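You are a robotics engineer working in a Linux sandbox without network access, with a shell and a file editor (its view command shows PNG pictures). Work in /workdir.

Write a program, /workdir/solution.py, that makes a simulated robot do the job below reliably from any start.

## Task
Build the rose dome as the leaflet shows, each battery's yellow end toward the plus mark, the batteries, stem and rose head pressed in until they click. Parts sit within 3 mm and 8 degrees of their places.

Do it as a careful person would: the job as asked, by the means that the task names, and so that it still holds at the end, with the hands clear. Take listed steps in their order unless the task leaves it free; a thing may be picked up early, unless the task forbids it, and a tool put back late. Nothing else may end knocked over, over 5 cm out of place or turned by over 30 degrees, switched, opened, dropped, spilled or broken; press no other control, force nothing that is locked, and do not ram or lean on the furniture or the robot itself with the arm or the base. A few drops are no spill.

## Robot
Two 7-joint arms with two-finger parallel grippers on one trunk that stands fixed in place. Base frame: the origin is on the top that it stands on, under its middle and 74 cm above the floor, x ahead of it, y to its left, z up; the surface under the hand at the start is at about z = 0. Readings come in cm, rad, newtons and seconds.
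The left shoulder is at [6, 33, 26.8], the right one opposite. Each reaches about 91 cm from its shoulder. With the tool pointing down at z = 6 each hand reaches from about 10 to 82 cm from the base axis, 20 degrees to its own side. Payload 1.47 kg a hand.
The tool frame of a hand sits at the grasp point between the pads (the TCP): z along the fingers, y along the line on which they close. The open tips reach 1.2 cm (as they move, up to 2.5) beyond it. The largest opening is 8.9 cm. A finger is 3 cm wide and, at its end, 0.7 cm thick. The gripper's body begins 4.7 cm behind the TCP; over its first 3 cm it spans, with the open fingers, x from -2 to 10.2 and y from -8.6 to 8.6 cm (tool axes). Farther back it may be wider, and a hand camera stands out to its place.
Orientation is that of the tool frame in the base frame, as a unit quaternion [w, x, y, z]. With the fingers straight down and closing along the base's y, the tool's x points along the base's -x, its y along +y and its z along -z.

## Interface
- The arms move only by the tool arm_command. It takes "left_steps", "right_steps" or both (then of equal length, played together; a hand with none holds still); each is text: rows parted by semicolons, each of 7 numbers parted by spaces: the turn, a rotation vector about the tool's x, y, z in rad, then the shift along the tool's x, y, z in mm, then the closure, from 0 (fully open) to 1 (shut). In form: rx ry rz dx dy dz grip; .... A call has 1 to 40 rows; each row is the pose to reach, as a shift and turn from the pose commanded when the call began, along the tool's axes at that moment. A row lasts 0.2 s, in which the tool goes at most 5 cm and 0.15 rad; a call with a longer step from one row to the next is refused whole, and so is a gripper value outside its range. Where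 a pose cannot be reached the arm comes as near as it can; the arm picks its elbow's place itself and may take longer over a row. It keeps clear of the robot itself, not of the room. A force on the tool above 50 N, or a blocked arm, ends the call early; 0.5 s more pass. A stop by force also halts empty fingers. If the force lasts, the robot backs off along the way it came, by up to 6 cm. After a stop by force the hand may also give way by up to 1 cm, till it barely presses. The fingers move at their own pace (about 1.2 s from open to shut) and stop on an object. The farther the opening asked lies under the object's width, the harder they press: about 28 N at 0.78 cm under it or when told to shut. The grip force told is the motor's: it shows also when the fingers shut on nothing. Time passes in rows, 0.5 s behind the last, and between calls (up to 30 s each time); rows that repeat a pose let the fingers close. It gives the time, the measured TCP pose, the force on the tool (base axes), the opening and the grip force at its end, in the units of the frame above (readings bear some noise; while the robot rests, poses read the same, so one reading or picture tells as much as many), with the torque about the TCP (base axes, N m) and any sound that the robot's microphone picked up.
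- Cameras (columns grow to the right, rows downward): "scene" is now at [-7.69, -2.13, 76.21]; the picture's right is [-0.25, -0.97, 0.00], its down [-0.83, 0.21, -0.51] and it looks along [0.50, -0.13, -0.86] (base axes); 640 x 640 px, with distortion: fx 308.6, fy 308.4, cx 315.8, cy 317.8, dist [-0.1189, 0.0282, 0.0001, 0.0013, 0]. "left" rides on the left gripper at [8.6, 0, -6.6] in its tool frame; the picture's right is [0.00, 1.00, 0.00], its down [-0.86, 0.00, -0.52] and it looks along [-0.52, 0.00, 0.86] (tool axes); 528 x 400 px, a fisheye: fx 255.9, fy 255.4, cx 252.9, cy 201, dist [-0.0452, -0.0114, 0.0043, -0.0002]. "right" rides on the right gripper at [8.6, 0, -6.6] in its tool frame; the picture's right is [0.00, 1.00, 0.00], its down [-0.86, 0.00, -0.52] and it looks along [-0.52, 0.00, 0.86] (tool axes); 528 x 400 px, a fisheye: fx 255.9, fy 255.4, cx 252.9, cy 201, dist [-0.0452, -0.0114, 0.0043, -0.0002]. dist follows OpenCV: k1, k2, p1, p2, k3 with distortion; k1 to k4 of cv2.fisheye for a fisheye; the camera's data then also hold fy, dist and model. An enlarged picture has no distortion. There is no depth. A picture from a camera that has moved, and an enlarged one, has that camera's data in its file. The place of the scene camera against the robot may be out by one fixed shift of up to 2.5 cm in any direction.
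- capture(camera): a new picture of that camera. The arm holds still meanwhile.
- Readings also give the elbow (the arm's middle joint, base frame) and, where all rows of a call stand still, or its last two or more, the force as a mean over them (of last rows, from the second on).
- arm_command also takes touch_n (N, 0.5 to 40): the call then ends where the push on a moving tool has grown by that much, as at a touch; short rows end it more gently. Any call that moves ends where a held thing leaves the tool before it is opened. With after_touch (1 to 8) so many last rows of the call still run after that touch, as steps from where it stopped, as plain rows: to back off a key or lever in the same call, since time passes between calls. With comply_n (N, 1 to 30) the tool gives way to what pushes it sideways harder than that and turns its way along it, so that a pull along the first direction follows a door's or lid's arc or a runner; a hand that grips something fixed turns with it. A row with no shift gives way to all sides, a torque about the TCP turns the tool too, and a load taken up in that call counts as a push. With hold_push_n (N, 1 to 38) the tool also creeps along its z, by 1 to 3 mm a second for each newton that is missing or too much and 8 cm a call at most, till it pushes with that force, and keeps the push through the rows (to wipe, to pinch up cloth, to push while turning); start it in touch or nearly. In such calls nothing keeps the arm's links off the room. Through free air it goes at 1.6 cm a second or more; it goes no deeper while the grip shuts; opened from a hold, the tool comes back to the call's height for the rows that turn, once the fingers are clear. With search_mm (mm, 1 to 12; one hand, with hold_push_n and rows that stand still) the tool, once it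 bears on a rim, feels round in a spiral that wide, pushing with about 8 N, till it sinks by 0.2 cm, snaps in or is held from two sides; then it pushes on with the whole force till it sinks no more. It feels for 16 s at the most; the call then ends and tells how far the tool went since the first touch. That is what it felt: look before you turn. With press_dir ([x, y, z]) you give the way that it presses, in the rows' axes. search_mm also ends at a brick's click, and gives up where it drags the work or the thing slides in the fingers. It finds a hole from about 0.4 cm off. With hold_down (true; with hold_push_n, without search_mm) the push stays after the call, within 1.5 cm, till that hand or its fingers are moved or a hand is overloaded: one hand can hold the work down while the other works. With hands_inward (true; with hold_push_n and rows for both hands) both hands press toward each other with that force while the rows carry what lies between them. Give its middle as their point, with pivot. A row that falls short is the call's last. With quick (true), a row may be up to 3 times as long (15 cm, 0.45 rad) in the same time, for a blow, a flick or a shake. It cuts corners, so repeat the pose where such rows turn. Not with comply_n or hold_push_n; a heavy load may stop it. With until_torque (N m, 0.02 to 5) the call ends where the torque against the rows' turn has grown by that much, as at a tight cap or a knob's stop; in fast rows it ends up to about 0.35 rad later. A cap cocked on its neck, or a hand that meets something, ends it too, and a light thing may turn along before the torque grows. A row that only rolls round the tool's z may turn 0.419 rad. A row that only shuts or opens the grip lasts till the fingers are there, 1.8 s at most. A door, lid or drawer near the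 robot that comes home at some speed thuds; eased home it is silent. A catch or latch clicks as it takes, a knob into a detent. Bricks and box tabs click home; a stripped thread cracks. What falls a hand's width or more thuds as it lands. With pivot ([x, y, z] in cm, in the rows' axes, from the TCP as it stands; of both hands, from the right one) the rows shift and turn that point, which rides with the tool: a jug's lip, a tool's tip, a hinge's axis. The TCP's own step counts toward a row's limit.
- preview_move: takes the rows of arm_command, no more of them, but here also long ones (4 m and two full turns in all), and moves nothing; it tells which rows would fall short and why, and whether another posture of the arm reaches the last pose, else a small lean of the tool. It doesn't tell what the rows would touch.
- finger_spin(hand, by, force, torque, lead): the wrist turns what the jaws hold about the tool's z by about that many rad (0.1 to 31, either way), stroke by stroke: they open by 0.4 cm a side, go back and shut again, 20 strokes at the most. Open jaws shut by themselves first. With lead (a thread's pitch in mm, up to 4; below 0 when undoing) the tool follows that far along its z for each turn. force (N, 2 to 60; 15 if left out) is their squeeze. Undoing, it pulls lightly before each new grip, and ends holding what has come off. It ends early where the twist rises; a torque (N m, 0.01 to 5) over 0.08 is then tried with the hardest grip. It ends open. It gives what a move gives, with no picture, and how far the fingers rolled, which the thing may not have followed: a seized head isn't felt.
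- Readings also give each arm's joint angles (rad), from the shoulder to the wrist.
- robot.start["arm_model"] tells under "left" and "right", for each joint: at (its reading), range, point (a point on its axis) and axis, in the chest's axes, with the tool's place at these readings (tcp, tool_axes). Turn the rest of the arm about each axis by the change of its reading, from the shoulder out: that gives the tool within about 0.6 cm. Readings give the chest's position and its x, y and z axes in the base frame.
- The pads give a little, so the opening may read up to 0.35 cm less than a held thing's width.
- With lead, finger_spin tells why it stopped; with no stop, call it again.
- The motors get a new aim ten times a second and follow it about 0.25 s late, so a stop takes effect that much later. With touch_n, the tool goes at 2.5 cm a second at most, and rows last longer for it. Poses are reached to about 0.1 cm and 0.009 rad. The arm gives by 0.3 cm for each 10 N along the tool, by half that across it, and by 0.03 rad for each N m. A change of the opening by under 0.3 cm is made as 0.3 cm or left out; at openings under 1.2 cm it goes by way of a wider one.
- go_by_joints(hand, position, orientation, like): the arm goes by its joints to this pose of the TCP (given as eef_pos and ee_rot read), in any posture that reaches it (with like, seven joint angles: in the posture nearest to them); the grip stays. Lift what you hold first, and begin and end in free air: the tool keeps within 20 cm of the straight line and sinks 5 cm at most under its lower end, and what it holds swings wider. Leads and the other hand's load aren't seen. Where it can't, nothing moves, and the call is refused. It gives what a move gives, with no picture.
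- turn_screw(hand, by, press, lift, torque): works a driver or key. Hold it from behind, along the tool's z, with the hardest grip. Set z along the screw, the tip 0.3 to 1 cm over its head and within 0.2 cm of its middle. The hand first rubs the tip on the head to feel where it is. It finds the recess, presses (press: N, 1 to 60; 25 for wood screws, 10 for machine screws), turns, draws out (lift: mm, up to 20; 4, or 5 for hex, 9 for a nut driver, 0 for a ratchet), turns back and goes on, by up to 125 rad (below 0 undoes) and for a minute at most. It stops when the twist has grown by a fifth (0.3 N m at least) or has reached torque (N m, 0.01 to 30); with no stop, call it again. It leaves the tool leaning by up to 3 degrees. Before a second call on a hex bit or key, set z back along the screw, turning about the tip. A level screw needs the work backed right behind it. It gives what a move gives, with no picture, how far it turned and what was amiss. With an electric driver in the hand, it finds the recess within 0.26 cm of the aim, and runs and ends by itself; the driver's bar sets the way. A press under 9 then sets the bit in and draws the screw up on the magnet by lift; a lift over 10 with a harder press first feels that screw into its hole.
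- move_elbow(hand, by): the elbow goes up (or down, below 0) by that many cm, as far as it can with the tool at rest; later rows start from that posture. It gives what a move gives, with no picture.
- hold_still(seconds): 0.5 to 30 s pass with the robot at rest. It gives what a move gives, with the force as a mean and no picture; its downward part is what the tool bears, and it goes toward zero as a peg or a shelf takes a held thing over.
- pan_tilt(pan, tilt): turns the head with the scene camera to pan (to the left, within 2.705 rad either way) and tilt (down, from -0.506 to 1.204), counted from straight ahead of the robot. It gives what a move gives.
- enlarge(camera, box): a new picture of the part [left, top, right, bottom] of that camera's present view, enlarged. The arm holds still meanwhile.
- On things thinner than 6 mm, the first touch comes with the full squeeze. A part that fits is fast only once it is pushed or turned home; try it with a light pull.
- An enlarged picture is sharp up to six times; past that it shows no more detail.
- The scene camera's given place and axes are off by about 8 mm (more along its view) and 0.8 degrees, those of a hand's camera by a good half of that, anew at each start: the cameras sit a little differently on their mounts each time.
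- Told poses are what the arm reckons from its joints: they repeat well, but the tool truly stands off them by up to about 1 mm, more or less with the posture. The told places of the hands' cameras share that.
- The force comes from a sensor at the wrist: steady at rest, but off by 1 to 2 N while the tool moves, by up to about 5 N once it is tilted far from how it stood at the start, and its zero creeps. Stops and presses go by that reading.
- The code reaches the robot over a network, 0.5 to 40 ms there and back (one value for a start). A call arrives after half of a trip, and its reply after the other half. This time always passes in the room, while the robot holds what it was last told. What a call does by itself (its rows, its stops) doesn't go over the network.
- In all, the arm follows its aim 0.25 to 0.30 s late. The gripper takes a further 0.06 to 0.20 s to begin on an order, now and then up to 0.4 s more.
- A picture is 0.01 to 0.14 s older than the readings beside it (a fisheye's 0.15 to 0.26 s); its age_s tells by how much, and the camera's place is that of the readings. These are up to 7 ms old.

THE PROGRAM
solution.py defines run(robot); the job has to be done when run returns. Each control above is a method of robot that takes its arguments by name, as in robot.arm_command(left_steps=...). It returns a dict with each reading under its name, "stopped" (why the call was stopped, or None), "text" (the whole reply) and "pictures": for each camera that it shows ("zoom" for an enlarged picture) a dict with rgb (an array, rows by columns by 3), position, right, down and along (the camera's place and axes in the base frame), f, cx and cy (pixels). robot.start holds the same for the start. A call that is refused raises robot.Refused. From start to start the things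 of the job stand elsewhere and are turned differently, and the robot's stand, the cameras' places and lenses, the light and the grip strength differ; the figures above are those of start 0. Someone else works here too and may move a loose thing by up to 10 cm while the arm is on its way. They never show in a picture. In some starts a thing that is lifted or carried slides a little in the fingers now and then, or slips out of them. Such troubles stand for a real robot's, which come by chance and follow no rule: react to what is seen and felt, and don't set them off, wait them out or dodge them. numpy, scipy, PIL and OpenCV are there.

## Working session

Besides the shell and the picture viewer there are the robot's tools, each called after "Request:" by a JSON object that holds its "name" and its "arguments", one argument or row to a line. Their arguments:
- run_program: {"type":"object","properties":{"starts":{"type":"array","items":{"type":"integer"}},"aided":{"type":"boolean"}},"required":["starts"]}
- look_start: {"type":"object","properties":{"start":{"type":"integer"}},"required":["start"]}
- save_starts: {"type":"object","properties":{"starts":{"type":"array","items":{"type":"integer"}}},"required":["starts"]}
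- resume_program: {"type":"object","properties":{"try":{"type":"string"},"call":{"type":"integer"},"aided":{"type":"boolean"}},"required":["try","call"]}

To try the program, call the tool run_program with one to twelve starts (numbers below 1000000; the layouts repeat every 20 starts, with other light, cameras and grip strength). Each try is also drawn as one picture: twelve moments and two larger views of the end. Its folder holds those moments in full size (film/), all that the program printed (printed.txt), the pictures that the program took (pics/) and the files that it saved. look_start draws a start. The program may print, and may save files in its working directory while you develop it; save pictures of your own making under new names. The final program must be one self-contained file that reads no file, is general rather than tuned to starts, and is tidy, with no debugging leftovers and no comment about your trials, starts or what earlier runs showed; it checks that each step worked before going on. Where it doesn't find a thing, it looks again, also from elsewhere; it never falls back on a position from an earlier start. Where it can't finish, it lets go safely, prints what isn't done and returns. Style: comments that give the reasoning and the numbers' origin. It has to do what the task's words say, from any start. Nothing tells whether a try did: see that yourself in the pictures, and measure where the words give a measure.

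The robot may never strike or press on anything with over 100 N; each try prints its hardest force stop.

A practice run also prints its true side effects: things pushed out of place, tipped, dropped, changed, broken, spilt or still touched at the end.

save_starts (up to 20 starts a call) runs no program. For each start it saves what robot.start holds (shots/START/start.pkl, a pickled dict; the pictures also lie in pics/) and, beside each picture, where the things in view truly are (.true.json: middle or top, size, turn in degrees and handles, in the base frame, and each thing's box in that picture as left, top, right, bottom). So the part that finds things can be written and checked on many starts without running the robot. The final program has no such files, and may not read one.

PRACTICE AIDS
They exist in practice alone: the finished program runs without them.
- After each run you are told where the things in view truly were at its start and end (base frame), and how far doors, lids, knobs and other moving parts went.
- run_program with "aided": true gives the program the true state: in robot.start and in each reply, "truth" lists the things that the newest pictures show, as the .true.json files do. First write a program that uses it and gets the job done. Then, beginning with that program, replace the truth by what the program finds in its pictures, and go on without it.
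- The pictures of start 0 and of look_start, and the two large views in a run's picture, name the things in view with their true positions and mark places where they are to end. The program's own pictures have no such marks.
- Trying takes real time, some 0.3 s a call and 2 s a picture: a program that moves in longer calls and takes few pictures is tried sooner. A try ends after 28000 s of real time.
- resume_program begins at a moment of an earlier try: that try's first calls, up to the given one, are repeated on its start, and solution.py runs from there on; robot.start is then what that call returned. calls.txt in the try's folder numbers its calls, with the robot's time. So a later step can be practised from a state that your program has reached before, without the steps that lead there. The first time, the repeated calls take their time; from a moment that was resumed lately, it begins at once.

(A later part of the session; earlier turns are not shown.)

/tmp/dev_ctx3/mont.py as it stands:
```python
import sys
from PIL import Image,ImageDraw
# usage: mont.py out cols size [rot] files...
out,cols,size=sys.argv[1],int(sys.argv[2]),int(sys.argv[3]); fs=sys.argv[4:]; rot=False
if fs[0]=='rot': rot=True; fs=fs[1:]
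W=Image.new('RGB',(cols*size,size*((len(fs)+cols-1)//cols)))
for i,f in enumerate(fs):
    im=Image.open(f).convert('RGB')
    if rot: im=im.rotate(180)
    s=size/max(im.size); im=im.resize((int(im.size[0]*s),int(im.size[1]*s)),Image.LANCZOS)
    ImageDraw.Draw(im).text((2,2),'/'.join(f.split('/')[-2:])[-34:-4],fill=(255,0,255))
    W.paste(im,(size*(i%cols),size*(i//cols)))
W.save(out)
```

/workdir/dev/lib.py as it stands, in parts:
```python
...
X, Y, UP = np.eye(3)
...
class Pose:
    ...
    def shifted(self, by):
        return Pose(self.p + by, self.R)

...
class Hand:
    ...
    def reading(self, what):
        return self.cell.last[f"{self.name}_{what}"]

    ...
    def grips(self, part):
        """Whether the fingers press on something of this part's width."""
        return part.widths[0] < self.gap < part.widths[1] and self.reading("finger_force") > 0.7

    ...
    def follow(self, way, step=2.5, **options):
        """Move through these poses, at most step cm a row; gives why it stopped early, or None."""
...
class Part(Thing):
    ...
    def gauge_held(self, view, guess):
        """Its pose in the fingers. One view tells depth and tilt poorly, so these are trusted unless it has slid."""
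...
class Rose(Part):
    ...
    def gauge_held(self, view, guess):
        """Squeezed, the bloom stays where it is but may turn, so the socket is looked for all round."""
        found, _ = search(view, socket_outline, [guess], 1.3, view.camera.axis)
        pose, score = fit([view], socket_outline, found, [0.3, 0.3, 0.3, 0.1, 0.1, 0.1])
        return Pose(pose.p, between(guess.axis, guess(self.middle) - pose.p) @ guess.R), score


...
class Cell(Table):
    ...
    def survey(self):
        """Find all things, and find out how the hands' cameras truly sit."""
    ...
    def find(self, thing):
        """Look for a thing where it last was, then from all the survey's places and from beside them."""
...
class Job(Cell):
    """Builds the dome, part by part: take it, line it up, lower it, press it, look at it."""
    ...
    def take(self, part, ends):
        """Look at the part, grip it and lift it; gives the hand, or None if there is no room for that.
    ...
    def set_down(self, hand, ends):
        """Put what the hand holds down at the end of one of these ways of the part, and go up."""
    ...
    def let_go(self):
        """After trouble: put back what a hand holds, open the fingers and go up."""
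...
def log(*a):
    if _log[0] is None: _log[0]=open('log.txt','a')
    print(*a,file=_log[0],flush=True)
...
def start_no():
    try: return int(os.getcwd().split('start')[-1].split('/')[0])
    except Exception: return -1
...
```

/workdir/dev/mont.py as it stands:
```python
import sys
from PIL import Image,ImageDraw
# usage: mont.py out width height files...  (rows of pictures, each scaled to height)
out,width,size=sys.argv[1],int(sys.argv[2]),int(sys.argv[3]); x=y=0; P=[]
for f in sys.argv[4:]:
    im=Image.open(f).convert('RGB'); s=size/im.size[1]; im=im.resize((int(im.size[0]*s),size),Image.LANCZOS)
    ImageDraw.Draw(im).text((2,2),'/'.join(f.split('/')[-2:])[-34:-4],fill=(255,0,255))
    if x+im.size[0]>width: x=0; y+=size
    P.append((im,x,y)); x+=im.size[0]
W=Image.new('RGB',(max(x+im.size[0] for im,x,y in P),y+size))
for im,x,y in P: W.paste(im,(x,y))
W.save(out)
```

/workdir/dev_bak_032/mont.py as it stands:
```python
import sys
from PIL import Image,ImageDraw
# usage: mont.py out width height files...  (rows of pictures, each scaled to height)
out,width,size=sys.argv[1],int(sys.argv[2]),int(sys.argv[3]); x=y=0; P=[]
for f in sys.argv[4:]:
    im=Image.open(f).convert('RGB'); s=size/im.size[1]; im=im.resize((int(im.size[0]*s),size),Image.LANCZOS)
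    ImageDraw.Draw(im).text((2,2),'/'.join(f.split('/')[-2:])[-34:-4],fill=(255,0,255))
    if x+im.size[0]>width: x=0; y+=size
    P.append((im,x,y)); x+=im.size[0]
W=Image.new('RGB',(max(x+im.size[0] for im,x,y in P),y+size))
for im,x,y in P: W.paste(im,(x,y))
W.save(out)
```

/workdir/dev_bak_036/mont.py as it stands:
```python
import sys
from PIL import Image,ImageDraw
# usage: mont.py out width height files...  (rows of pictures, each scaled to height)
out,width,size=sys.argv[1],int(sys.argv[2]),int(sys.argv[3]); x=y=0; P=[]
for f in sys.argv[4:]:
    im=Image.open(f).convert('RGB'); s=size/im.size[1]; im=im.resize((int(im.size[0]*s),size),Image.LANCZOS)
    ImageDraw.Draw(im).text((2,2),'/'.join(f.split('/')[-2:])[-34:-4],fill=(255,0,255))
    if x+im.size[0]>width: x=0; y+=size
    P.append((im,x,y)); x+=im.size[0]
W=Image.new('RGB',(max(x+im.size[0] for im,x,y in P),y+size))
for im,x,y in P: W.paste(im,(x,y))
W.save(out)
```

```bash
cd /workdir; for s in 87 93; do echo "--- $s"; grep -h -E "=====|SLIP|closed|RES|TROUB" runs/041_start$s/log.txt | cut -c1-220; done; cat runs/041_start87/printed.txt | tail -20; ls runs/041_start87 | grep -v -E "^[vms][0-9]"
```

```text
--- 87
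===== 2.7 bow 0
closed 2.81 3.4 off [-0.04  0.01  0.03] F [-0.6 -0.2  0.2]
RES 2.7 [(2.71, 1.4), (2.71, 1.4), (2.71, 2.0)]
===== 2.5 bow 0
closed 2.39 21.9 off [-0.01  0.01  0.03] F [-0.7  0.   0.4]
SLIP bow [ 29.94 -40.04   1.14] 2.65 0.9 stopped in row 2 (right hand): the held thing left the tool; the commanded pose is now the measured one
TROUBLE the bow has slipped out of the fingers []
===== 2.3 bow 0
closed 2.37 2.1 off [-0.01  0.    0.02] F [-0.9  0.2  0.3]
RES 2.3 [(2.39, 2.5), (2.39, 3.2), (2.39, 3.0)]
===== 2.7 bow 0
closed 2.81 2.6 off [0.01 0.01 0.  ] F [-0.8  0.   0.1]
RES 2.7 [(2.76, 1.7), (2.76, 1.1), (2.76, 1.2)]
===== 2.5 bow 0
closed 2.44 16.0 off [-0.01 -0.01  0.04] F [-1.  -0.2  0.4]
SLIP bow [ 29.86 -40.06   1.37] 2.71 1.3 stopped in row 2 (right hand): the held thing left the tool; the commanded pose is now the measured one
TROUBLE the bow has slipped out of the fingers []
===== 2.3 bow 0
closed 2.37 3.0 off [-0.05 -0.01 -0.03] F [-0.7  0.   0.3]
SLIP bow [ 30.93 -40.14   6.8 ] 2.28 0.0 stopped in row 7 (right hand): the held thing left the tool; the commanded pose is now the measured one
TROUBLE the bow has slipped out of the fingers []
===== 2.7 bow 0
closed 2.69 0.1 off [0.01 0.02 0.05] F [-0.6 -0.7  2.2]
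TROUBLE the fingers closed to 2.7 cm, and not on it []
===== 2.5 bow 0
closed 2.48 8.0 off [0.03 0.03 0.05] F [-0.4  0.  -0.1]
SLIP bow [ 36.43 -40.79   2.74] 2.48 0.0 stopped in row 3 (right hand): the held thing left the tool; the commanded pose is now the measured one
TROUBLE the bow has slipped out of the fingers []
===== 2.3 bow 0
closed 2.37 3.9 off [0.05 0.02 0.02] F [-0.3 -0.2 -0.2]
SLIP bow [ 36.49 -40.79   7.14] 2.32 0.1 stopped in row 7 (right hand): the held thing left the tool; the commanded pose is now the measured one
TROUBLE the bow has slipped out of the fingers []
--- 93
===== 2.7 bow 0
closed 2.79 3.0 off [-0.    0.01 -0.03] F [0.3 0.1 0.1]
SLIP bow [ 37.45 -38.43   7.25] 3.28 1.0 stopped in row 7 (right hand): the held thing left the tool; the commanded pose is now the measured one
TROUBLE the bow has slipped out of the fingers []
===== 2.5 bow 0
closed 2.6 4.4 off [-0.03  0.04  0.04] F [ 0.4 -0.1  0.7]
RES 2.5 [(2.53, 2.3), (2.53, 2.6), (2.53, 2.7)]
===== 2.3 bow 0
closed 2.4 6.4 off [0.01 0.03 0.01] F [0.3 0.2 0.7]
RES 2.3 [(2.4, 4.3), (2.4, 4.3), (2.4, 4.4)]
===== 2.7 bow 0
closed 2.79 3.4 off [-0.01  0.02  0.04] F [ 0.2 -0.1  0.7]
RES 2.7 [(2.79, 0.9), (2.73, 1.5), (2.73, 1.0)]
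===== 2.5 bow 0
closed 2.6 4.5 off [ 0.04 -0.03 -0.01] F [0.  0.3 0.9]
RES 2.5 [(2.53, 2.7), (2.53, 1.8), (2.53, 2.7)]
===== 2.3 bow 0
closed 2.4 6.4 off [-0.01 -0.01 -0.03] F [0.3 0.3 0.8]
RES 2.3 [(2.44, 3.8), (2.44, 3.9), (2.44, 3.1)]
===== 2.7 bow 0
closed 2.79 0.1 off [ 0.01  0.   -0.  ] F [0.2 0.2 0.7]
TROUBLE the fingers closed to 2.8 cm, and not on it []
===== 2.5 bow 0
closed 2.55 4.3 off [0.01 0.03 0.03] F [0.2 0.1 1.4]
RES 2.5 [(2.53, 2.7), (2.53, 2.1), (2.53, 2.7)]
===== 2.3 bow 0
closed 2.4 5.2 off [ 0.01 -0.01 -0.01] F [ 0.4 -0.1  0.7]
RES 2.3 [(2.44, 3.8), (2.44, 3.7), (2.44, 3.6)]
calls.txt
film
film.png
log.txt
pics
printed.txt
solution.py
```

```bash
cd /workdir; cat dev/lib.py > solution.py; cat >> solution.py <<'E'

def run(robot):
    j=Job(robot); j.survey(); bow=j.parts[10]; n=start_no()
    for k in range(8):
        sq=(0,1.7,0,2.0)[(k+n)%4]
        if bow.pose is None: break
        bow.squeeze=sq; bow.widths=(0.5,3.1); bow.tries*=0; g=[]
        try:
            log('=====',sq,bow.name,0)
            hand=j.take(bow,j.ways_aside)
            if not hand: log('none'); break
            for d in (6*UP,8*UP,-14*UP):
                hand.follow([hand.aim.shifted(d)],step=3.5); g.append((hand.gap,hand.reading('finger_force')))
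            h=hand.held; j.gauge_held(hand); hand.held=h; log('RES',sq,g)
            j.set_down(hand,[[j.origin.shifted(6*UP),j.origin]])
        except Trouble as e:
            log('TROUBLE',e,g)
            try:
                j.let_go()
                if bow.pose is None: j.find(bow)
            except Trouble: return
E
python3 -c "import solution"
```

```text
(no output)
```

Request:
{"name": "run_program", "arguments": {
  "starts": [87,88,93],
  "aided": true
}}

```text
start 87: the program ran to its end; ended at 400 s after 297 calls; force stops 0; side effects: none; picture: runs/042_start87/film.png
truly, at the start (base frame, cm): marble dome base middle [35.3, -5.9, 3.2], turned -105.0 degrees; moss cover middle [24.0, -24.3, 2.0], turned 170.0 degrees; light ring middle [49.3, -14.1, 0.6], turned -114.0 degrees; large leaf pair middle [37.8, 35.4, 1.9], turned 38.0 degrees; small leaf trio middle [19.1, 0.2, 1.7], turned 66.0 degrees; sepal star middle [32.6, 11.4, 0.6], turned 79.0 degrees; clear dome middle [46.1, -28.0, 10.4], turned -1.0 degrees; satin bow middle [29.9, -40.0, 1.4], turned -153.0 degrees; battery middle [35.4, -21.6, 0.7], turned -40.0 degrees; battery middle [61.9, 25.4, 0.7], turned 120.0 degrees; rose stem middle [47.8, 34.0, 5.1], turned -90.0 degrees; silk rose head middle [23.4, 20.9, 2.0], turned -109.0 degrees; peg board middle [43.8, 25.5, 1.4], turned -90.0 degrees; leaflet middle [66.3, -3.3, 13.3], turned -87.0 degrees; battery rest middle [16.1, -0.3, 0.6], turned -87.0 degrees
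truly, at the end (base frame, cm): marble dome base middle [35.3, -5.9, 3.2], turned -105.0 degrees; moss cover middle [24.0, -24.3, 2.0], turned 170.0 degrees; light ring middle [49.3, -14.1, 0.6], turned -114.0 degrees; large leaf pair middle [37.8, 35.4, 1.9], turned 38.0 degrees; small leaf trio middle [19.1, 0.2, 1.7], turned 66.0 degrees; sepal star middle [32.6, 11.4, 0.6], turned 79.0 degrees; clear dome middle [46.1, -28.0, 10.4], turned -1.0 degrees; satin bow middle [30.0, -40.4, 1.4], turned -161.0 degrees; battery middle [35.4, -21.6, 0.7], turned -40.0 degrees; battery middle [61.9, 25.4, 0.7], turned 120.0 degrees; rose stem middle [47.8, 34.0, 5.1], turned -90.0 degrees; silk rose head middle [23.4, 20.9, 2.0], turned -109.0 degrees

start 88: the program ran to its end; ended at 392 s after 285 calls; force stops 0; side effects: none; picture: runs/042_start88/film.png
truly, at the start (base frame, cm): marble dome base middle [37.1, 5.6, 3.2], turned 0.0 degrees; moss cover middle [15.7, -17.6, 2.0], turned 173.0 degrees; light ring middle [31.1, 31.8, 0.6], turned -12.0 degrees; large leaf pair middle [28.6, 39.5, 0.9], turned -180.0 degrees; small leaf trio middle [50.3, 33.0, 1.9], turned 12.0 degrees; sepal star middle [28.0, 19.5, 0.6], turned -150.0 degrees; clear dome middle [47.0, -32.9, 10.4], turned 84.0 degrees; satin bow middle [30.9, -27.7, 1.4], turned -34.0 degrees; battery middle [22.7, -2.4, 0.7], turned 111.0 degrees; battery middle [26.7, 25.3, 0.7], turned -167.0 degrees; rose stem middle [50.0, 43.4, 5.1], turned -95.0 degrees; silk rose head middle [8.7, 12.0, 2.0], turned 88.0 degrees; peg board middle [45.2, 35.4, 1.4], turned -95.0 degrees; leaflet middle [58.4, 0.0, 13.3], turned -90.0 degrees; battery rest middle [16.8, 9.5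, 0.6], turned -60.0 degrees
truly, at the end (base frame, cm): marble dome base middle [37.1, 5.6, 3.2], turned 0.0 degrees; moss cover middle [15.7, -17.6, 2.0], turned 173.0 degrees; light ring middle [31.1, 31.8, 0.6], turned -12.0 degrees; large leaf pair middle [28.6, 39.5, 0.9], turned -180.0 degrees; small leaf trio middle [50.3, 33.0, 1.9], turned 12.0 degrees; sepal star middle [28.0, 19.5, 0.6], turned -150.0 degrees; clear dome middle [47.0, -32.9, 10.4], turned 84.0 degrees; satin bow middle [26.2, -20.5, 1.4], turned -38.0 degrees; battery middle [22.7, -2.4, 0.7], turned 111.0 degrees; battery middle [26.7, 25.3, 0.7], turned -167.0 degrees; rose stem middle [50.0, 43.4, 5.1], turned -95.0 degrees; silk rose head middle [8.7, 12.0, 2.0], turned 88.0 degrees; battery rest middle [16.8, 9.5, 0.6], turned -60.0 degrees; leaflet middle [58.4, 0.0, 13.3], turned -90.0 degrees

start 93: the program ran to its end; ended at 397 s after 292 calls; force stops 0; side effects: none; picture: runs/042_start93/film.png
truly, at the start (base frame, cm): marble dome base middle [36.9, -10.9, 3.2], turned 173.0 degrees; moss cover middle [11.8, -13.3, 2.0], turned 29.0 degrees; light ring middle [55.3, 23.8, 0.6], turned 51.0 degrees; large leaf pair middle [24.6, 38.0, 0.9], turned 131.0 degrees; small leaf trio middle [30.1, 26.6, 1.9], turned -60.0 degrees; sepal star middle [63.7, 31.2, 0.6], turned 20.0 degrees; clear dome middle [56.5, -32.5, 10.4], turned 104.0 degrees; satin bow middle [37.5, -38.4, 1.4], turned 18.0 degrees; battery middle [23.2, -9.9, 0.7], turned -36.0 degrees; battery middle [26.3, 6.6, 0.7], turned -41.0 degrees; rose stem middle [43.6, 41.2, 5.1], turned -101.0 degrees; silk rose head middle [50.3, 13.3, 2.0], turned 109.0 degrees; battery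 rest middle [28.3, 14.5, 0.6], turned -90.0 degrees; leaflet middle [66.6, -2.3, 13.3], turned -92.0 degrees; peg board middle [38.0, 33.7, 1.4], turned -101.0 degrees
truly, at the end (base frame, cm): marble dome base middle [36.9, -10.9, 3.2], turned 173.0 degrees; moss cover middle [11.8, -13.3, 2.0], turned 29.0 degrees; light ring middle [55.3, 23.8, 0.6], turned 51.0 degrees; large leaf pair middle [24.6, 38.0, 0.9], turned 131.0 degrees; small leaf trio middle [30.1, 26.6, 1.9], turned -60.0 degrees; sepal star middle [63.7, 31.2, 0.6], turned 20.0 degrees; clear dome middle [56.5, -32.5, 10.4], turned 104.0 degrees; satin bow middle [37.6, -38.6, 1.4], turned 8.0 degrees; battery middle [23.2, -9.9, 0.7], turned -36.0 degrees; battery middle [26.3, 6.6, 0.7], turned -41.0 degrees; rose stem middle [43.6, 41.2, 5.1], turned -101.0 degrees; silk rose head middle [50.3, 13.3, 2.0], turned 109.0 degrees
```

```bash
cd /workdir; for s in 87 88 93; do echo "--- $s"; grep -h -E "=====|SLIP|closed|RES|TROUB" runs/042_start$s/log.txt | cut -c1-180; done; ls runs/042_start93/s*held*; python3 dev/mont.py /tmp/m.png 1600 400 $(ls runs/042_start93/s*held* | head -4)
```

```text
--- 87
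===== 2.0 bow 0
closed 2.16 8.2 off [-0.    0.05  0.03] F [-0.5  0.   0.6]
RES 2.0 [(2.16, 6.0), (2.16, 6.1), (2.16, 6.1)]
===== 0 bow 0
closed 2.07 27.0 off [-0.01 -0.04  0.04] F [-0.6  0.2  0.6]
RES 0 [(1.89, 27.7), (1.89, 27.5), (1.89, 28.1)]
===== 1.7 bow 0
closed 2.23 15.2 off [ 0.04 -0.03  0.05] F [-0.9  0.   0.8]
RES 1.7 [(2.0, 12.5), (2.0, 12.8), (2.0, 12.4)]
===== 0 bow 0
closed 2.12 27.5 off [ 0.   -0.02  0.08] F [-0.7  0.1  0.8]
RES 0 [(1.89, 27.7), (1.89, 28.1), (1.89, 28.1)]
===== 2.0 bow 0
closed 2.16 8.8 off [-0.02  0.02  0.02] F [-0.6 -0.1  0.1]
RES 2.0 [(2.16, 6.2), (2.16, 6.1), (2.16, 5.9)]
===== 0 bow 0
closed 2.07 27.6 off [-0.05 -0.01  0.01] F [-1.1 -0.3  0.6]
RES 0 [(1.89, 27.5), (1.89, 27.8), (1.89, 27.7)]
===== 1.7 bow 0
closed 2.23 14.2 off [-0.01 -0.02  0.03] F [-1.  -0.3  0.5]
RES 1.7 [(2.0, 12.1), (2.0, 13.0), (2.0, 13.2)]
===== 0 bow 0
closed 2.12 27.4 off [-0.02  0.01  0.03] F [-0.7 -0.3  1. ]
RES 0 [(1.89, 28.0), (1.89, 27.7), (1.89, 28.0)]
--- 88
===== 0 bow 0
closed 2.12 27.0 off [ 0.04 -0.   -0.  ] F [-0.3  0.3  0.7]
RES 0 [(1.88, 27.8), (1.88, 28.0), (1.88, 27.7)]
===== 1.7 bow 0
closed 2.23 14.9 off [-0.02  0.02  0.  ] F [0.  0.1 0.9]
RES 1.7 [(2.03, 11.6), (2.03, 12.0), (2.03, 11.6)]
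===== 0 bow 0
closed 0.0 22.2 off [ 0.03 -0.01  0.01] F [ 0.1 -0.3  0.2]
TROUBLE the fingers closed to 0.0 cm, and not on it []
===== 2.0 bow 0
closed 2.15 8.3 off [-0.01 -0.    0.01] F [0.2 0.4 0.9]
RES 2.0 [(2.15, 7.8), (2.15, 7.5), (2.15, 7.8)]
===== 0 bow 0
closed 2.09 27.6 off [0.03 0.05 0.05] F [0.  0.1 1. ]
RES 0 [(1.88, 27.3), (1.88, 28.0), (1.88, 28.4)]
===== 1.7 bow 0
closed 2.29 16.7 off [-0.    0.03  0.02] F [-0.2  0.   0.8]
RES 1.7 [(2.03, 12.1), (2.03, 12.2), (2.03, 12.2)]
===== 0 bow 0
closed 1.91 28.1 off [-0.02 -0.    0.02] F [-0.1  0.3  0.6]
RES 0 [(1.91, 28.0), (1.88, 28.1), (1.88, 27.6)]
===== 2.0 bow 0
closed 2.15 6.6 off [ 0.03  0.   -0.01] F [0.1 0.3 0.6]
RES 2.0 [(2.15, 7.2), (2.15, 6.8), (2.15, 7.1)]
--- 93
===== 1.7 bow 0
closed 2.31 16.0 off [-0.01 -0.06  0.03] F [0.1 0.1 0.7]
SLIP bow [ 37.4  -38.44   7.11] 1.67 0.0 stopped in row 7 (right hand): the held thing left the tool; the commanded pose is now the measured one
TROUBLE the bow has slipped out of the fingers []
===== 0 bow 0
closed 2.2 27.4 off [ 0.02  0.03 -0.01] F [0.1 0.  1.1]
RES 0 [(1.91, 27.9), (1.91, 27.4), (1.91, 27.7)]
===== 2.0 bow 0
closed 2.2 9.7 off [ 0.01  0.02 -0.04] F [0.3 0.1 0.7]
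RES 2.0 [(2.2, 7.8), (2.2, 7.6), (2.2, 8.1)]
===== 0 bow 0
closed 2.11 27.1 off [ 0.06 -0.01 -0.01] F [ 0.  -0.2  0.8]
RES 0 [(1.91, 28.1), (1.91, 28.0), (1.91, 27.6)]
===== 1.7 bow 0
closed 2.31 15.0 off [0.1  0.04 0.  ] F [0.4 0.2 1.2]
RES 1.7 [(2.09, 14.5), (2.09, 13.9), (2.09, 13.9)]
===== 0 bow 0
closed 2.11 26.7 off [ 0.02  0.01 -0.  ] F [0.7 0.2 1.1]
RES 0 [(1.91, 27.9), (1.91, 28.1), (1.91, 27.7)]
===== 2.0 bow 0
closed 2.24 8.8 off [-0.01  0.01 -0.01] F [0.3 0.2 0.9]
RES 2.0 [(2.2, 7.8), (2.2, 8.4), (2.2, 7.8)]
===== 0 bow 0
closed 2.09 27.7 off [-0.    0.04  0.05] F [0.5 0.1 1.6]
RES 0 [(1.91, 28.3), (1.91, 27.4), (1.91, 28.2)]
runs/042_start93/s010_held_bow.jpg
runs/042_start93/s013_held_bow.jpg
runs/042_start93/s016_held_bow.jpg
runs/042_start93/s019_held_bow.jpg
runs/042_start93/s022_held_bow.jpg
runs/042_start93/s025_held_bow.jpg
runs/042_start93/s028_held_bow.jpg
```

View /tmp/m.png

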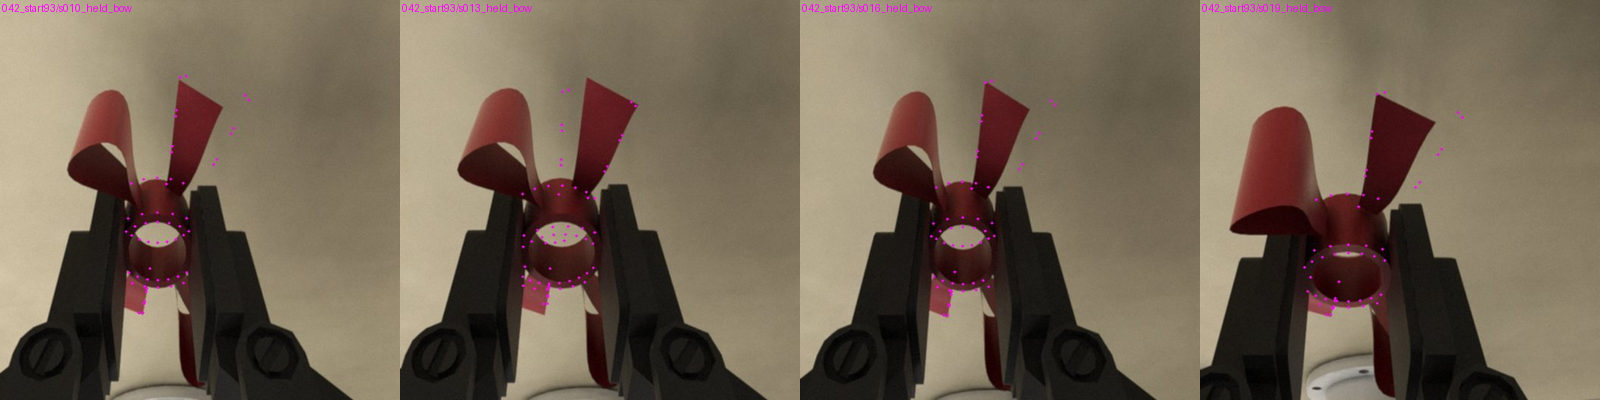

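```bash
cd /workdir
cp -r dev dev_bak_042; grep -n "def gauge_held" -A16 dev_bak_036/e_things.py | head -40; cat dev/ed.py dev/sum.py dev/fake.py; grep -h -E "=====|lowered|SEARCH" runs/038_start8[3578]/log.txt | cut -c1-120 | head -150
```

```text
209:    def gauge_held(self, view, guess):
210-        """Its pose in the fingers. One view tells depth poorly, so that is trusted unless it has slid."""
211-        spread = np.array([0.3, 0.15, 0.04, 0.02, 0.05, 0.1 if self.turns else FIXED])
212-        found, _ = search(view, self.held_outline, [guess], 1.3, view.tool.axis)
213-        fits = [fit([view], self.held_outline, start, spread, frame=view.tool.R) for start in (guess, found)]
214-        # Mostly it has stayed where it was; a slide has to explain clearly more edges.
215-        stayed, slid = (score * len(in_picture(view, pose, self.held_outline)[0]) for pose, score in fits)
216-        pose, score = fits[int(slid > 1.15 * stayed)]
217-        if length(pose.p - guess.p) > 0.25:
218-            spread[2], spread[4] = 0.5, 0.12
219-            pose, score = fit([view], self.held_outline, pose, spread, frame=view.tool.R)
220-        return pose, score
221-
222-
223-class Battery(Part):
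224-    def __init__(self):
225-        solid = [(x, 0, CELL_R, CELL_R) for x in np.linspace(-1.8, 1.8, 5)]
--
302:    def gauge_held(self, view, guess):
303-        """Squeezed, the bloom stays where it is but may turn, so the socket is looked for all round."""
304-        found, _ = search(view, socket_outline, [guess], 1.3, view.camera.axis)
305-        pose, score = fit([view], socket_outline, found, [0.3, 0.3, 0.3, 0.1, 0.1, 0.1])
306-        return Pose(pose.p, between(guess.axis, guess(self.middle) - pose.p) @ guess.R), score
307-
308-
309-def leaf_part(name, outline, count, height, leaf, sure, pitch, plan):
310-    solid = [pole([0.6, height - 0.6], 0.65)] + [beads(r, z, size, count) for r, z, size in leaf]
311-    return Part(name, outline, solid, count, 0.7, sure, plan, pitch)
312-
313-
314-def make_parts():
315-    """The parts in the leaflet's order."""
316-    solid = [beads(3.9, 1.3, 1.35, 16), beads(2.0, 1.4, 1.3, 6), pole([2.8], 1.25)]
317-    cover = Part("moss cover", cover_outline, solid, 0, 5.0, 0.65,
318-                 by_hue(np.vstack([rim(1.5, 5.2, GREEN), rim(4, 1.2, -YELLOW, n=12)])), 0.4)
def sub(f,a,b):
    f='/workdir/dev/'+f; s=open(f).read(); assert s.count(a)==1,(f,s.count(a),a); open(f,'w').write(s.replace(a,b))
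def cut(f,a,b,new):
    f='/workdir/dev/'+f; s=open(f).read(); i=s.index(a); j=s.index(b,i+1) if b else len(s); open(f,'w').write(s[:i]+new+s[j:])
# one line per part of each run: python3 dev/sum.py runs/032*
import sys,re
for d in sys.argv[1:]:
    print('##',d.split('/')[-1]); line=''
    def br(l,k=0): return re.sub(r'\s+',' ',re.findall(r'\[([^]]*)\]',l)[k]).strip().replace('0.','.')
    for l in open(d+'/log.txt'):
        w=l.split()
        if not w: continue
        sc=re.search(r'score (\S+)',l); sc=sc and sc.group(1)[-3:]
        if w[0]=='=====':
            if line: print(line)
            line=w[-2]+':'
        elif w[0]=='tips': line+=' '+l.strip()
        elif w[0]=='gauge': line+=f' g{sc}'
        elif w[0]=='closed': line+=' c'+w[1]
        elif w[0]=='glance' and w[1]=='base' and line and not line.startswith(' '): line+=' '+w[2][0].upper()
        elif w[0]=='base': line+=f' b{sc}z{br(l).split()[2]}'
        elif w[0]=='held': line+=f' h[{br(l)}]{sc}'
        elif w[0]=='lowered': line+=' v'+br(l).split()[2]
        elif w[0]=='SEARCH': line+=f' S[{br(l)}]'
        elif w[0]=='press': F=br(l,1).split()[2]; line=re.sub(r' p[-\d.]+$','',line)+' p'+F
        elif w[0]=='HEARD': line+=' *'+w[1]
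        elif w[0]=='inspect': line+=f' i[{br(l)}]t{w[-3]} {sc}'
        elif w[0] in('SLIP','TROUBLE','GAVE','FIND','MAKE','END','MOVED'): line+=' <'+re.sub(r'\s+',' ',l.strip())[:110]+'>'
        elif w[0] in('SHORT','TRAVEL','refused') or w[0]=='STOP' and 'it sank' not in l: line+=' !'+w[0]
    print(line)
import sys,os,pickle,time; sys.path.insert(0,'/workdir/dev')
import lib; from lib import *
from truth import truth
class Fake:
    class Refused(Exception): pass
    def __init__(s,n):
        s.start=pickle.load(open(f'/workdir/shots/{n}/start.pkl','rb')); s.state={k:v for k,v in s.start.items() if k not in('pictures','arm_model')}; s.calls=0; s.joint=0; s.least=(9,)
    def put(s,h,q,pose):
        x,y,z,w=Rotation.from_matrix(pose.R).as_quat(); s.state=dict(s.state); s.state.update({h.name+'_joint angles':list(q),h.name+'_eef_pos':list(pose.p),h.name+'_ee_rot':[w,x,y,z],'stopped':None,'heard':None})
    def hand(s,n): return s.job.hands[n=='right']
    def go_by_joints(s,hand,position,orientation,like):
        w,x,y,z=orientation; s.put(s.hand(hand),like,Pose(position,Rotation.from_quat([x,y,z,w]).as_matrix())); s.joint+=1; return s.state
    def arm_command(s,left_steps=None,right_steps=None,**o):
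        h=s.hand('left' if left_steps else 'right'); q=h.q[None]; s.calls+=1
        for r in (left_steps or right_steps).split(';'):
            v=np.array(r.split(),float); P=h.aim*Pose(v[3:6]/10,rot(v[:3])); q,ok=h.chain.solve(P.p[None],P.R[None],q,6)
        s.put(h,q[0],P if ok[0] else h.chain.pose(q[0])); g=FULL_GAP*(1-v[6])
        s.state[h.name+'_finger_force']=5
        if 'touch_n' in o and h.part: s.put(h,q[0],P.shifted(.8*UP)); s.state['stopped']='touch as much as was asked'
        s.state[h.name+'_finger_gap']=np.mean(s.part.widths) if s.part and abs(g-s.part.squeeze)<.01 else g
        return s.state
def setup(n):
    r=Fake(n); j=Job(r); r.job=j; r.part=None; bats=[0,1]
    for t in truth(n):
        nm=t['name'].split()[-1]; c=np.array(t['centre']); y=np.radians(t['yaw']); z=t['foot_top_z'][0]
        if nm=='block': continue
        th=j.parts[bats.pop(0)] if nm=='battery' else next(x for x in j.things if x.name.split()[-1]==nm)
        if nm=='trio': c=c-.55*heading(y)
        if nm=='leaflet': c=c-9.65*heading(y+np.pi/2); y+=np.pi/2
        th.pose=upright(at_height(c,z),y)
        if nm=='head': th.pose=ROSE[n](j)
    return r,j
V=lambda n:[load(f'/workdir/sv/{n}/w{k}.pkl') for k in range(7)]
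def rose(n):
    def f(j):
        t=next(t for t in truth(n) if t['name'].endswith('head')); c=np.array(t['centre']); vs=V(n); v=min([v for v in vs if v.shows(c)],key=lambda v:length((v.camera.p-c)[:2]))
        j.rose.pose=None; assert j.spot(j.rose,[v],c,5); P=j.rose.pose; d=heading(bearing(P.axis))*np.sin(np.radians(t['tilt']))+UP*np.cos(np.radians(t['tilt']))
        return j.rose.lying(c-3.15*d,c+1.05*d)
    return f
ROSE={n:rose(n) for n in range(20)}
if __name__=='__main__':
  Hand.shot=lambda s,p,r:type('V',(),{})(); Job.refresh=lambda s,*v:[]; Job.gauge_base=lambda s,*v:None; Job.gauge_held=lambda s,h:None; lib.show=lambda *a:None
  tk=Job.take
  def take(s,p,e): s.robot.part=p; return tk(s,p,e)
  Job.take=take
  Thing.gauge=Rose.gauge=Part.gauge_built=Rose.gauge_built=lambda s,v,g:(g,1.0); Job.press=lambda s,h,c:True
  for n in map(int,sys.argv[1:]):
    lib._log[0]=open(f'/tmp/fake{n}.txt','w'); r,j=setup(n); t0=time.time(); out=[]
    for t in j.things:
        if t.pose is None and t not in j.boards: out.append('no '+t.name); v=V(n); j.spot(t,v)
    for h in j.hands: h.follow([Pose(at_height(h.aim.p,38),h.aim.R)])
    j.blind=False
    for p in j.parts:
        log('=====',p.name)
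        try: j.build_in(p); out.append([h for h in j.hands if h.pose.p[0]>0][0].name[0])
        except Trouble as e:
            out.append(f'[{p.name}: {e}]'); 
            for h in j.hands: h.part=None
            p.seat=j.free_seats(p)[0]; p.pose=j.base.pose*p.seat
            for h in j.hands:
                if h.pose.p[2]<28: h.follow([h.aim.shifted(8*UP)])
    print(n,'%.0fs'%(time.time()-t0),r.joint,r.calls,*out,flush=True)
===== battery 111.1
lowered [ 0.03 -0.01  0.63] F [ 0.2 -0.4 -0.4] M [-0.02, -0.04, -0.03] 1.45 3
===== battery 165.3
lowered [0.11 0.02 0.46] F [ 0.   0.5 -0.8] M [0.03, 0.0, -0.01] 1.45 3
===== moss cover 219.4
lowered [0.04 0.02 0.01] F [ 0.7  1.  -0.4] M [-0.01, -0.02, 0.0] 2.48 3
===== light ring 271.0
lowered [ 0.08 -0.03 -0.02] F [ 0.2 -0.3  0.8] M [-0.06, -0.05, 0.0] 4.25 3
===== stem 320.5
lowered [-0.02 -0.08  1.22] F [0.1 0.  0.5] M [-0.06, -0.03, 0.0] 0.55 3
lowered [-0.01 -0.04  1.2 ] F [ 0.6 -0.4  0.4] M [0.0, 0.0, 0.01] 0.55 3
lowered [-0.03 -0.06  0.15] F [-0.3 -0.2  1.2] M [-0.03, 0.01, 0.01] 0.55 6
===== leaf pair 380.1
lowered [-0.01  0.02 -0.05] F [-0.3 -1.   0.6] M [0.03, -0.04, 0.01] 2.27 3
===== leaf trio 444.6
lowered [ 0.03  0.01 -0.05] F [-0.4  0.   0.6] M [0.0, -0.05, 0.01] 4.88 3
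===== sepal star 510.1
lowered [ 0.07 -0.01 -0.12] F [ 0.2 -0.3  0.9] M [0.06, -0.06, 0.01] 3.45 3
===== rose head 565.8
lowered [ 0.09 -0.06  0.15] F [0.7 0.3 1.3] M [-0.05, -0.09, 0.03] 5.47 3
===== dome 625.7
lowered [ 0.07  0.08 -0.09] F [-0.2  0.   0.9] M [-0.06, -0.08, 0.0] 2.15 3
lowered [-0.06 -0.04  0.08] F [-0.4 -0.6  2.7] M [-0.01, -0.09, 0.0] 2.15 3
===== bow 719.9
===== bow 767.3
===== bow 1033.2
===== bow 1304.8
===== bow 1558.1
===== battery 110.7
lowered [-0.06 -0.    0.72] F [ 0.4 -0.5 -0.1] M [-0.01, -0.05, -0.02] 1.43 3
===== battery 166.8
lowered [-0.11 -0.02  0.46] F [-0.2  0.  -0.3] M [0.03, -0.06, -0.01] 1.43 3
===== moss cover 221.3
lowered [-0.04  0.02  1.45] F [-0.4  0.2  0.7] M [-0.02, -0.05, -0.01] 2.43 3
lowered [-0.06  0.02 -0.08] F [-0.4 -0.6  0.3] M [-0.05, -0.07, 0.01] 2.43 3
===== light ring 269.7
lowered [-0.07  0.    0.23] F [0.  0.2 1.2] M [-0.01, -0.08, -0.01] 4.24 3
===== stem 319.4
lowered [-0.02 -0.03  0.33] F [-0.2  0.   0.8] M [-0.03, -0.11, -0.02] 0.57 3
===== leaf pair 377.8
lowered [0.02 0.06 5.44] F [-0.3 -0.1  0.7] M [0.03, -0.11, -0.01] 2.0 3
lowered [0.01 0.04 5.44] F [ 0.1 -0.1  0.9] M [0.04, -0.04, -0.02] 2.0 3
lowered [0.02 0.02 5.44] F [ 0.1 -0.2  0.5] M [0.06, -0.04, -0.01] 2.0 6
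lowered [0.04 0.06 5.44] F [ 0.1 -0.2  0.7] M [0.04, -0.05, -0.01] 2.0 9
lowered [-0.03 -0.03  2.01] F [-0.9 -0.4 -0.8] M [0.13, -0.06, 0.01] 1.92 3
lowered [-0.04 -0.01  1.87] F [-1.5 -0.5 -2. ] M [0.12, -0.14, 0.03] 1.92 6
lowered [-0.03  0.03  1.79] F [-2.  -1.  -0.9] M [0.13, -0.04, 0.0] 1.92 9
lowered [-0.04  0.01  2.04] F [-0.5 -0.7 -0.7] M [0.08, -0.13, 0.02] 1.92 3
lowered [-0.02  0.02  1.91] F [-0.6 -1.  -1.5] M [0.13, -0.08, 0.0] 1.92 6
lowered [-0.04  0.04  1.83] F [ 0.2 -0.3 -2.9] M [0.2, -0.08, -0.01] 1.92 9
===== leaf pair 489.0
===== leaf pair 489.7
===== leaf pair 490.5
===== leaf pair 491.2
===== battery 111.8
lowered [-0.01 -0.1   0.61] F [-0.2 -0.9 -1.3] M [0.02, -0.05, 0.0] 1.45 3
===== battery 172.9
lowered [-0.05 -0.02  0.98] F [0.4 0.7 0.2] M [0.01, 0.04, 0.03] 1.45 3
lowered [0.04 0.03 0.43] F [ 0.6 -0.5 -2.3] M [0.02, -0.06, 0.03] 1.45 6
===== moss cover 232.5
lowered [-0.06  0.    1.41] F [ 0.4  0.7 -0.6] M [-0.02, 0.06, -0.01] 2.44 3
lowered [-0.06  0.    1.44] F [0.4 0.1 0.4] M [0.05, -0.05, -0.02] 2.39 3
lowered [-0.01 -0.02  1.45] F [ 1.1  0.3 -0.3] M [0.0, 0.04, -0.02] 2.39 6
lowered [-0.06  0.   -0.11] F [0.  0.2 0. ] M [0.02, -0.03, -0.02] 2.39 9
===== light ring 290.6
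lowered [-0.04  0.02  0.03] F [-0.3  0.2  1.5] M [0.0, -0.04, 0.01] 4.55 3
===== stem 346.0
lowered [ 0.03 -0.01  0.73] F [-0.8  0.4 -0.3] M [0.12, -0.02, 0.01] 0.6 3
lowered [0.02 0.   0.12] F [-0.1  0.2  1.1] M [0.16, 0.04, 0.01] 0.6 6
===== leaf pair 405.4
lowered [ 0.02 -0.04  5.57] F [0.  0.3 0.2] M [0.08, -0.02, -0.03] 1.77 3
lowered [ 0.03 -0.02  5.56] F [-0.3 -0.1  0.1] M [0.04, -0.03, -0.03] 1.77 6
SEARCH [-0.   -0.26  1.33]  stopped in row 3 (right hand): it sank and bears again, or is held from two sides; the comma
lowered [-0.   -0.25  1.3 ] F [ 0.5  0.2 -0.4] M [0.08, 0.04, -0.04] 1.77 3
lowered [-0.01 -0.25  1.23] F [ 0.3 -0.2 -1.3] M [0.06, 0.06, -0.04] 1.77 6
lowered [-0.02 -0.24  1.2 ] F [-0.3 -0.6 -0.9] M [0.08, 0.07, -0.02] 1.77 9
lowered [-0.03 -0.12  5.35] F [-0.5 -0.8 -0.3] M [0.03, -0.08, 0.0] 1.77 3
lowered [-0.03 -0.1   3.28] F [-0.1 -1.2  0.1] M [0.04, -0.03, -0.04] 1.77 3
lowered [-0.02 -0.13  1.82] F [ 0.3 -1.3 -0.2] M [0.04, -0.03, -0.03] 1.77 6
lowered [-0.02 -0.14  1.35] F [ 0.4 -2.  -2. ] M [0.08, 0.03, -0.02] 1.77 9
lowered [ 0.03 -0.05  5.6 ] F [-0.3 -0.7  0.5] M [0.06, -0.06, 0.0] 1.77 3
lowered [ 0.04 -0.04  5.6 ] F [-0.5 -1.1  0.4] M [0.07, -0.04, -0.01] 1.77 6
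SEARCH [ 0.02 -0.24  1.28]  stopped in row 3 (right hand): it sank and bears again, or is held from two sides; the comma
lowered [ 0.01 -0.24  1.24] F [-0.5 -0.1 -0.4] M [0.14, -0.01, 0.0] 1.77 3
lowered [ 0.03 -0.25  1.19] F [-1.  -0.2 -0.4] M [0.16, -0.03, 0.02] 1.77 6
lowered [ 0.01 -0.24  1.15] F [-0.6 -0.4 -0.3] M [0.1, 0.04, -0.01] 1.77 9
===== leaf pair 535.8
lowered [ 0.06 -0.07  0.28] F [-0.2  0.4  0.6] M [-0.2, -0.06, -0.05] 1.77 3
lowered [0.03 0.08 5.42] F [0.  0.1 0.8] M [-0.28, -0.09, 0.01] 1.77 3
lowered [0.04 0.09 5.42] F [ 0.1 -0.1  0.5] M [-0.25, -0.1, 0.0] 1.77 3
lowered [0.   0.07 5.43] F [-0.2  0.1  0.4] M [-0.25, -0.13, -0.02] 1.77 6
lowered [0.03 0.05 5.43] F [0.  0.2 0.6] M [-0.25, -0.09, 0.0] 1.77 9
lowered [-0.04 -0.05  2.37] F [-1.4 -0.4 -0.3] M [-0.27, -0.12, 0.02] 1.77 3
lowered [-0.07 -0.03  1.98] F [-1.9 -1.3 -1.3] M [-0.23, -0.16, 0.01] 1.77 6
lowered [-0.07 -0.03  1.9 ] F [-2.  -1.6 -1.4] M [-0.28, -0.18, 0.02] 1.77 9
lowered [ 0.   -0.02  2.44] F [-1.5  0.3  0.8] M [-0.23, -0.13, -0.01] 1.77 3
lowered [-0.06 -0.04  1.99] F [-1.4 -0.5 -2.1] M [-0.27, -0.19, 0.0] 1.77 6
lowered [-0.06  0.01  1.89] F [-2.4 -1.3 -2.1] M [-0.25, -0.18, 0.01] 1.77 9
===== leaf pair 651.6
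lowered [0.03 0.09 0.28] F [-0.1  0.2  0.7] M [-0.23, -0.05, -0.05] 1.77 3
lowered [-0.02 -0.03 -0.04] F [-0.4  0.   0.7] M [-0.12, -0.05, -0.01] 2.07 3
===== leaf trio 717.6
lowered [-0.02 -0.04 -0.11] F [-0.5 -1.1  0.4] M [0.01, -0.09, -0.01] 4.76 3
===== sepal star 769.6
lowered [ 0.02 -0.   -0.13] F [ 0.2 -0.1  0.4] M [-0.06, -0.03, -0.01] 3.45 3
===== rose head 819.6
lowered [0.01 0.07 0.01] F [ 0.4  0.2 -2. ] M [0.13, -0.13, -0.03] 4.99 3
===== dome 884.0
lowered [ 0.03  0.12 -0.03] F [-0.1 -0.2  0.1] M [0.02, -0.13, -0.01] 2.16 3
lowered [ 0.   -0.01 -0.03] F [-0.5 -0.3  2.6] M [-0.02, -0.09, -0.03] 2.12 3
===== bow 968.0
===== bow 1005.5
===== bow 1103.6
===== bow 1119.2
===== bow 1198.3
===== battery 118.9
lowered [0.02 0.01 0.54] F [ 0.6  0.3 -0.9] M [-0.01, -0.04, -0.01] 1.45 3
===== battery 174.3
lowered [0.13 0.03 0.36] F [ 0.5  0.4 -1.2] M [-0.05, -0.06, 0.01] 1.45 3
===== moss cover 242.4
lowered [-0.05  0.05  1.58] F [0.  0.1 0. ] M [-0.03, 0.0, 0.02] 2.49 3
lowered [-0.06  0.05  1.16] F [-1.   0.4  0.5] M [0.05, 0.04, 0.0] 2.49 3
lowered [-0.07  0.03 -0.13] F [-0.8  0.9  0.7] M [-0.01, 0.0, 0.01] 2.49 6
===== light ring 310.1
lowered [ 0.05  0.01 -0.11] F [0.  0.  0.1] M [-0.1, -0.11, 0.0] 4.55 3
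===== stem 371.8
lowered [0.01 0.02 1.45] F [-0.1 -0.1 -0.1] M [0.03, 0.05, 0.01] 0.61 3
lowered [-0.01  0.02  1.4 ] F [-0.2 -0.1 -0.2] M [0.01, 0.02, 0.0] 0.61 6
SEARCH [-0.16 -0.01  0.11]  stopped in row 3 (left hand): it sank and bears again, or is held from two sides; the comman
lowered [-0.15 -0.02  0.11] F [-0.1  0.4  0.7] M [0.0, 0.03, 0.01] 0.61 3
===== leaf pair 449.4
lowered [ 0.02 -0.   -0.02] F [-0.4 -0.2  1. ] M [0.05, 0.03, 0.0] 2.09 3
===== leaf trio 507.0
lowered [ 0.03 -0.08 -0.06] F [-0.7 -0.1  0.4] M [0.09, 0.0, 0.01] 4.84 3
===== sepal star 566.4
lowered [ 0.09  0.02 -0.12] F [-0.3 -0.7  1.1] M [-0.02, -0.08, 0.0] 3.45 3
===== rose head 631.9
lowered [ 0.09 -0.03  0.03] F [-0.3 -0.9  1.9] M [-0.02, 0.04, -0.01] 4.99 3
===== dome 695.3
lowered [ 0.06  0.04 -0.09] F [-0.3  0.2  0. ] M [-0.05, -0.15, 0.01] 2.2 3
===== bow 754.4
lowered [-0.01 -0.02 -0.03] F [-0.5  0.7  0.6] M [0.01, 0.01, 0.01] 2.93 3
```

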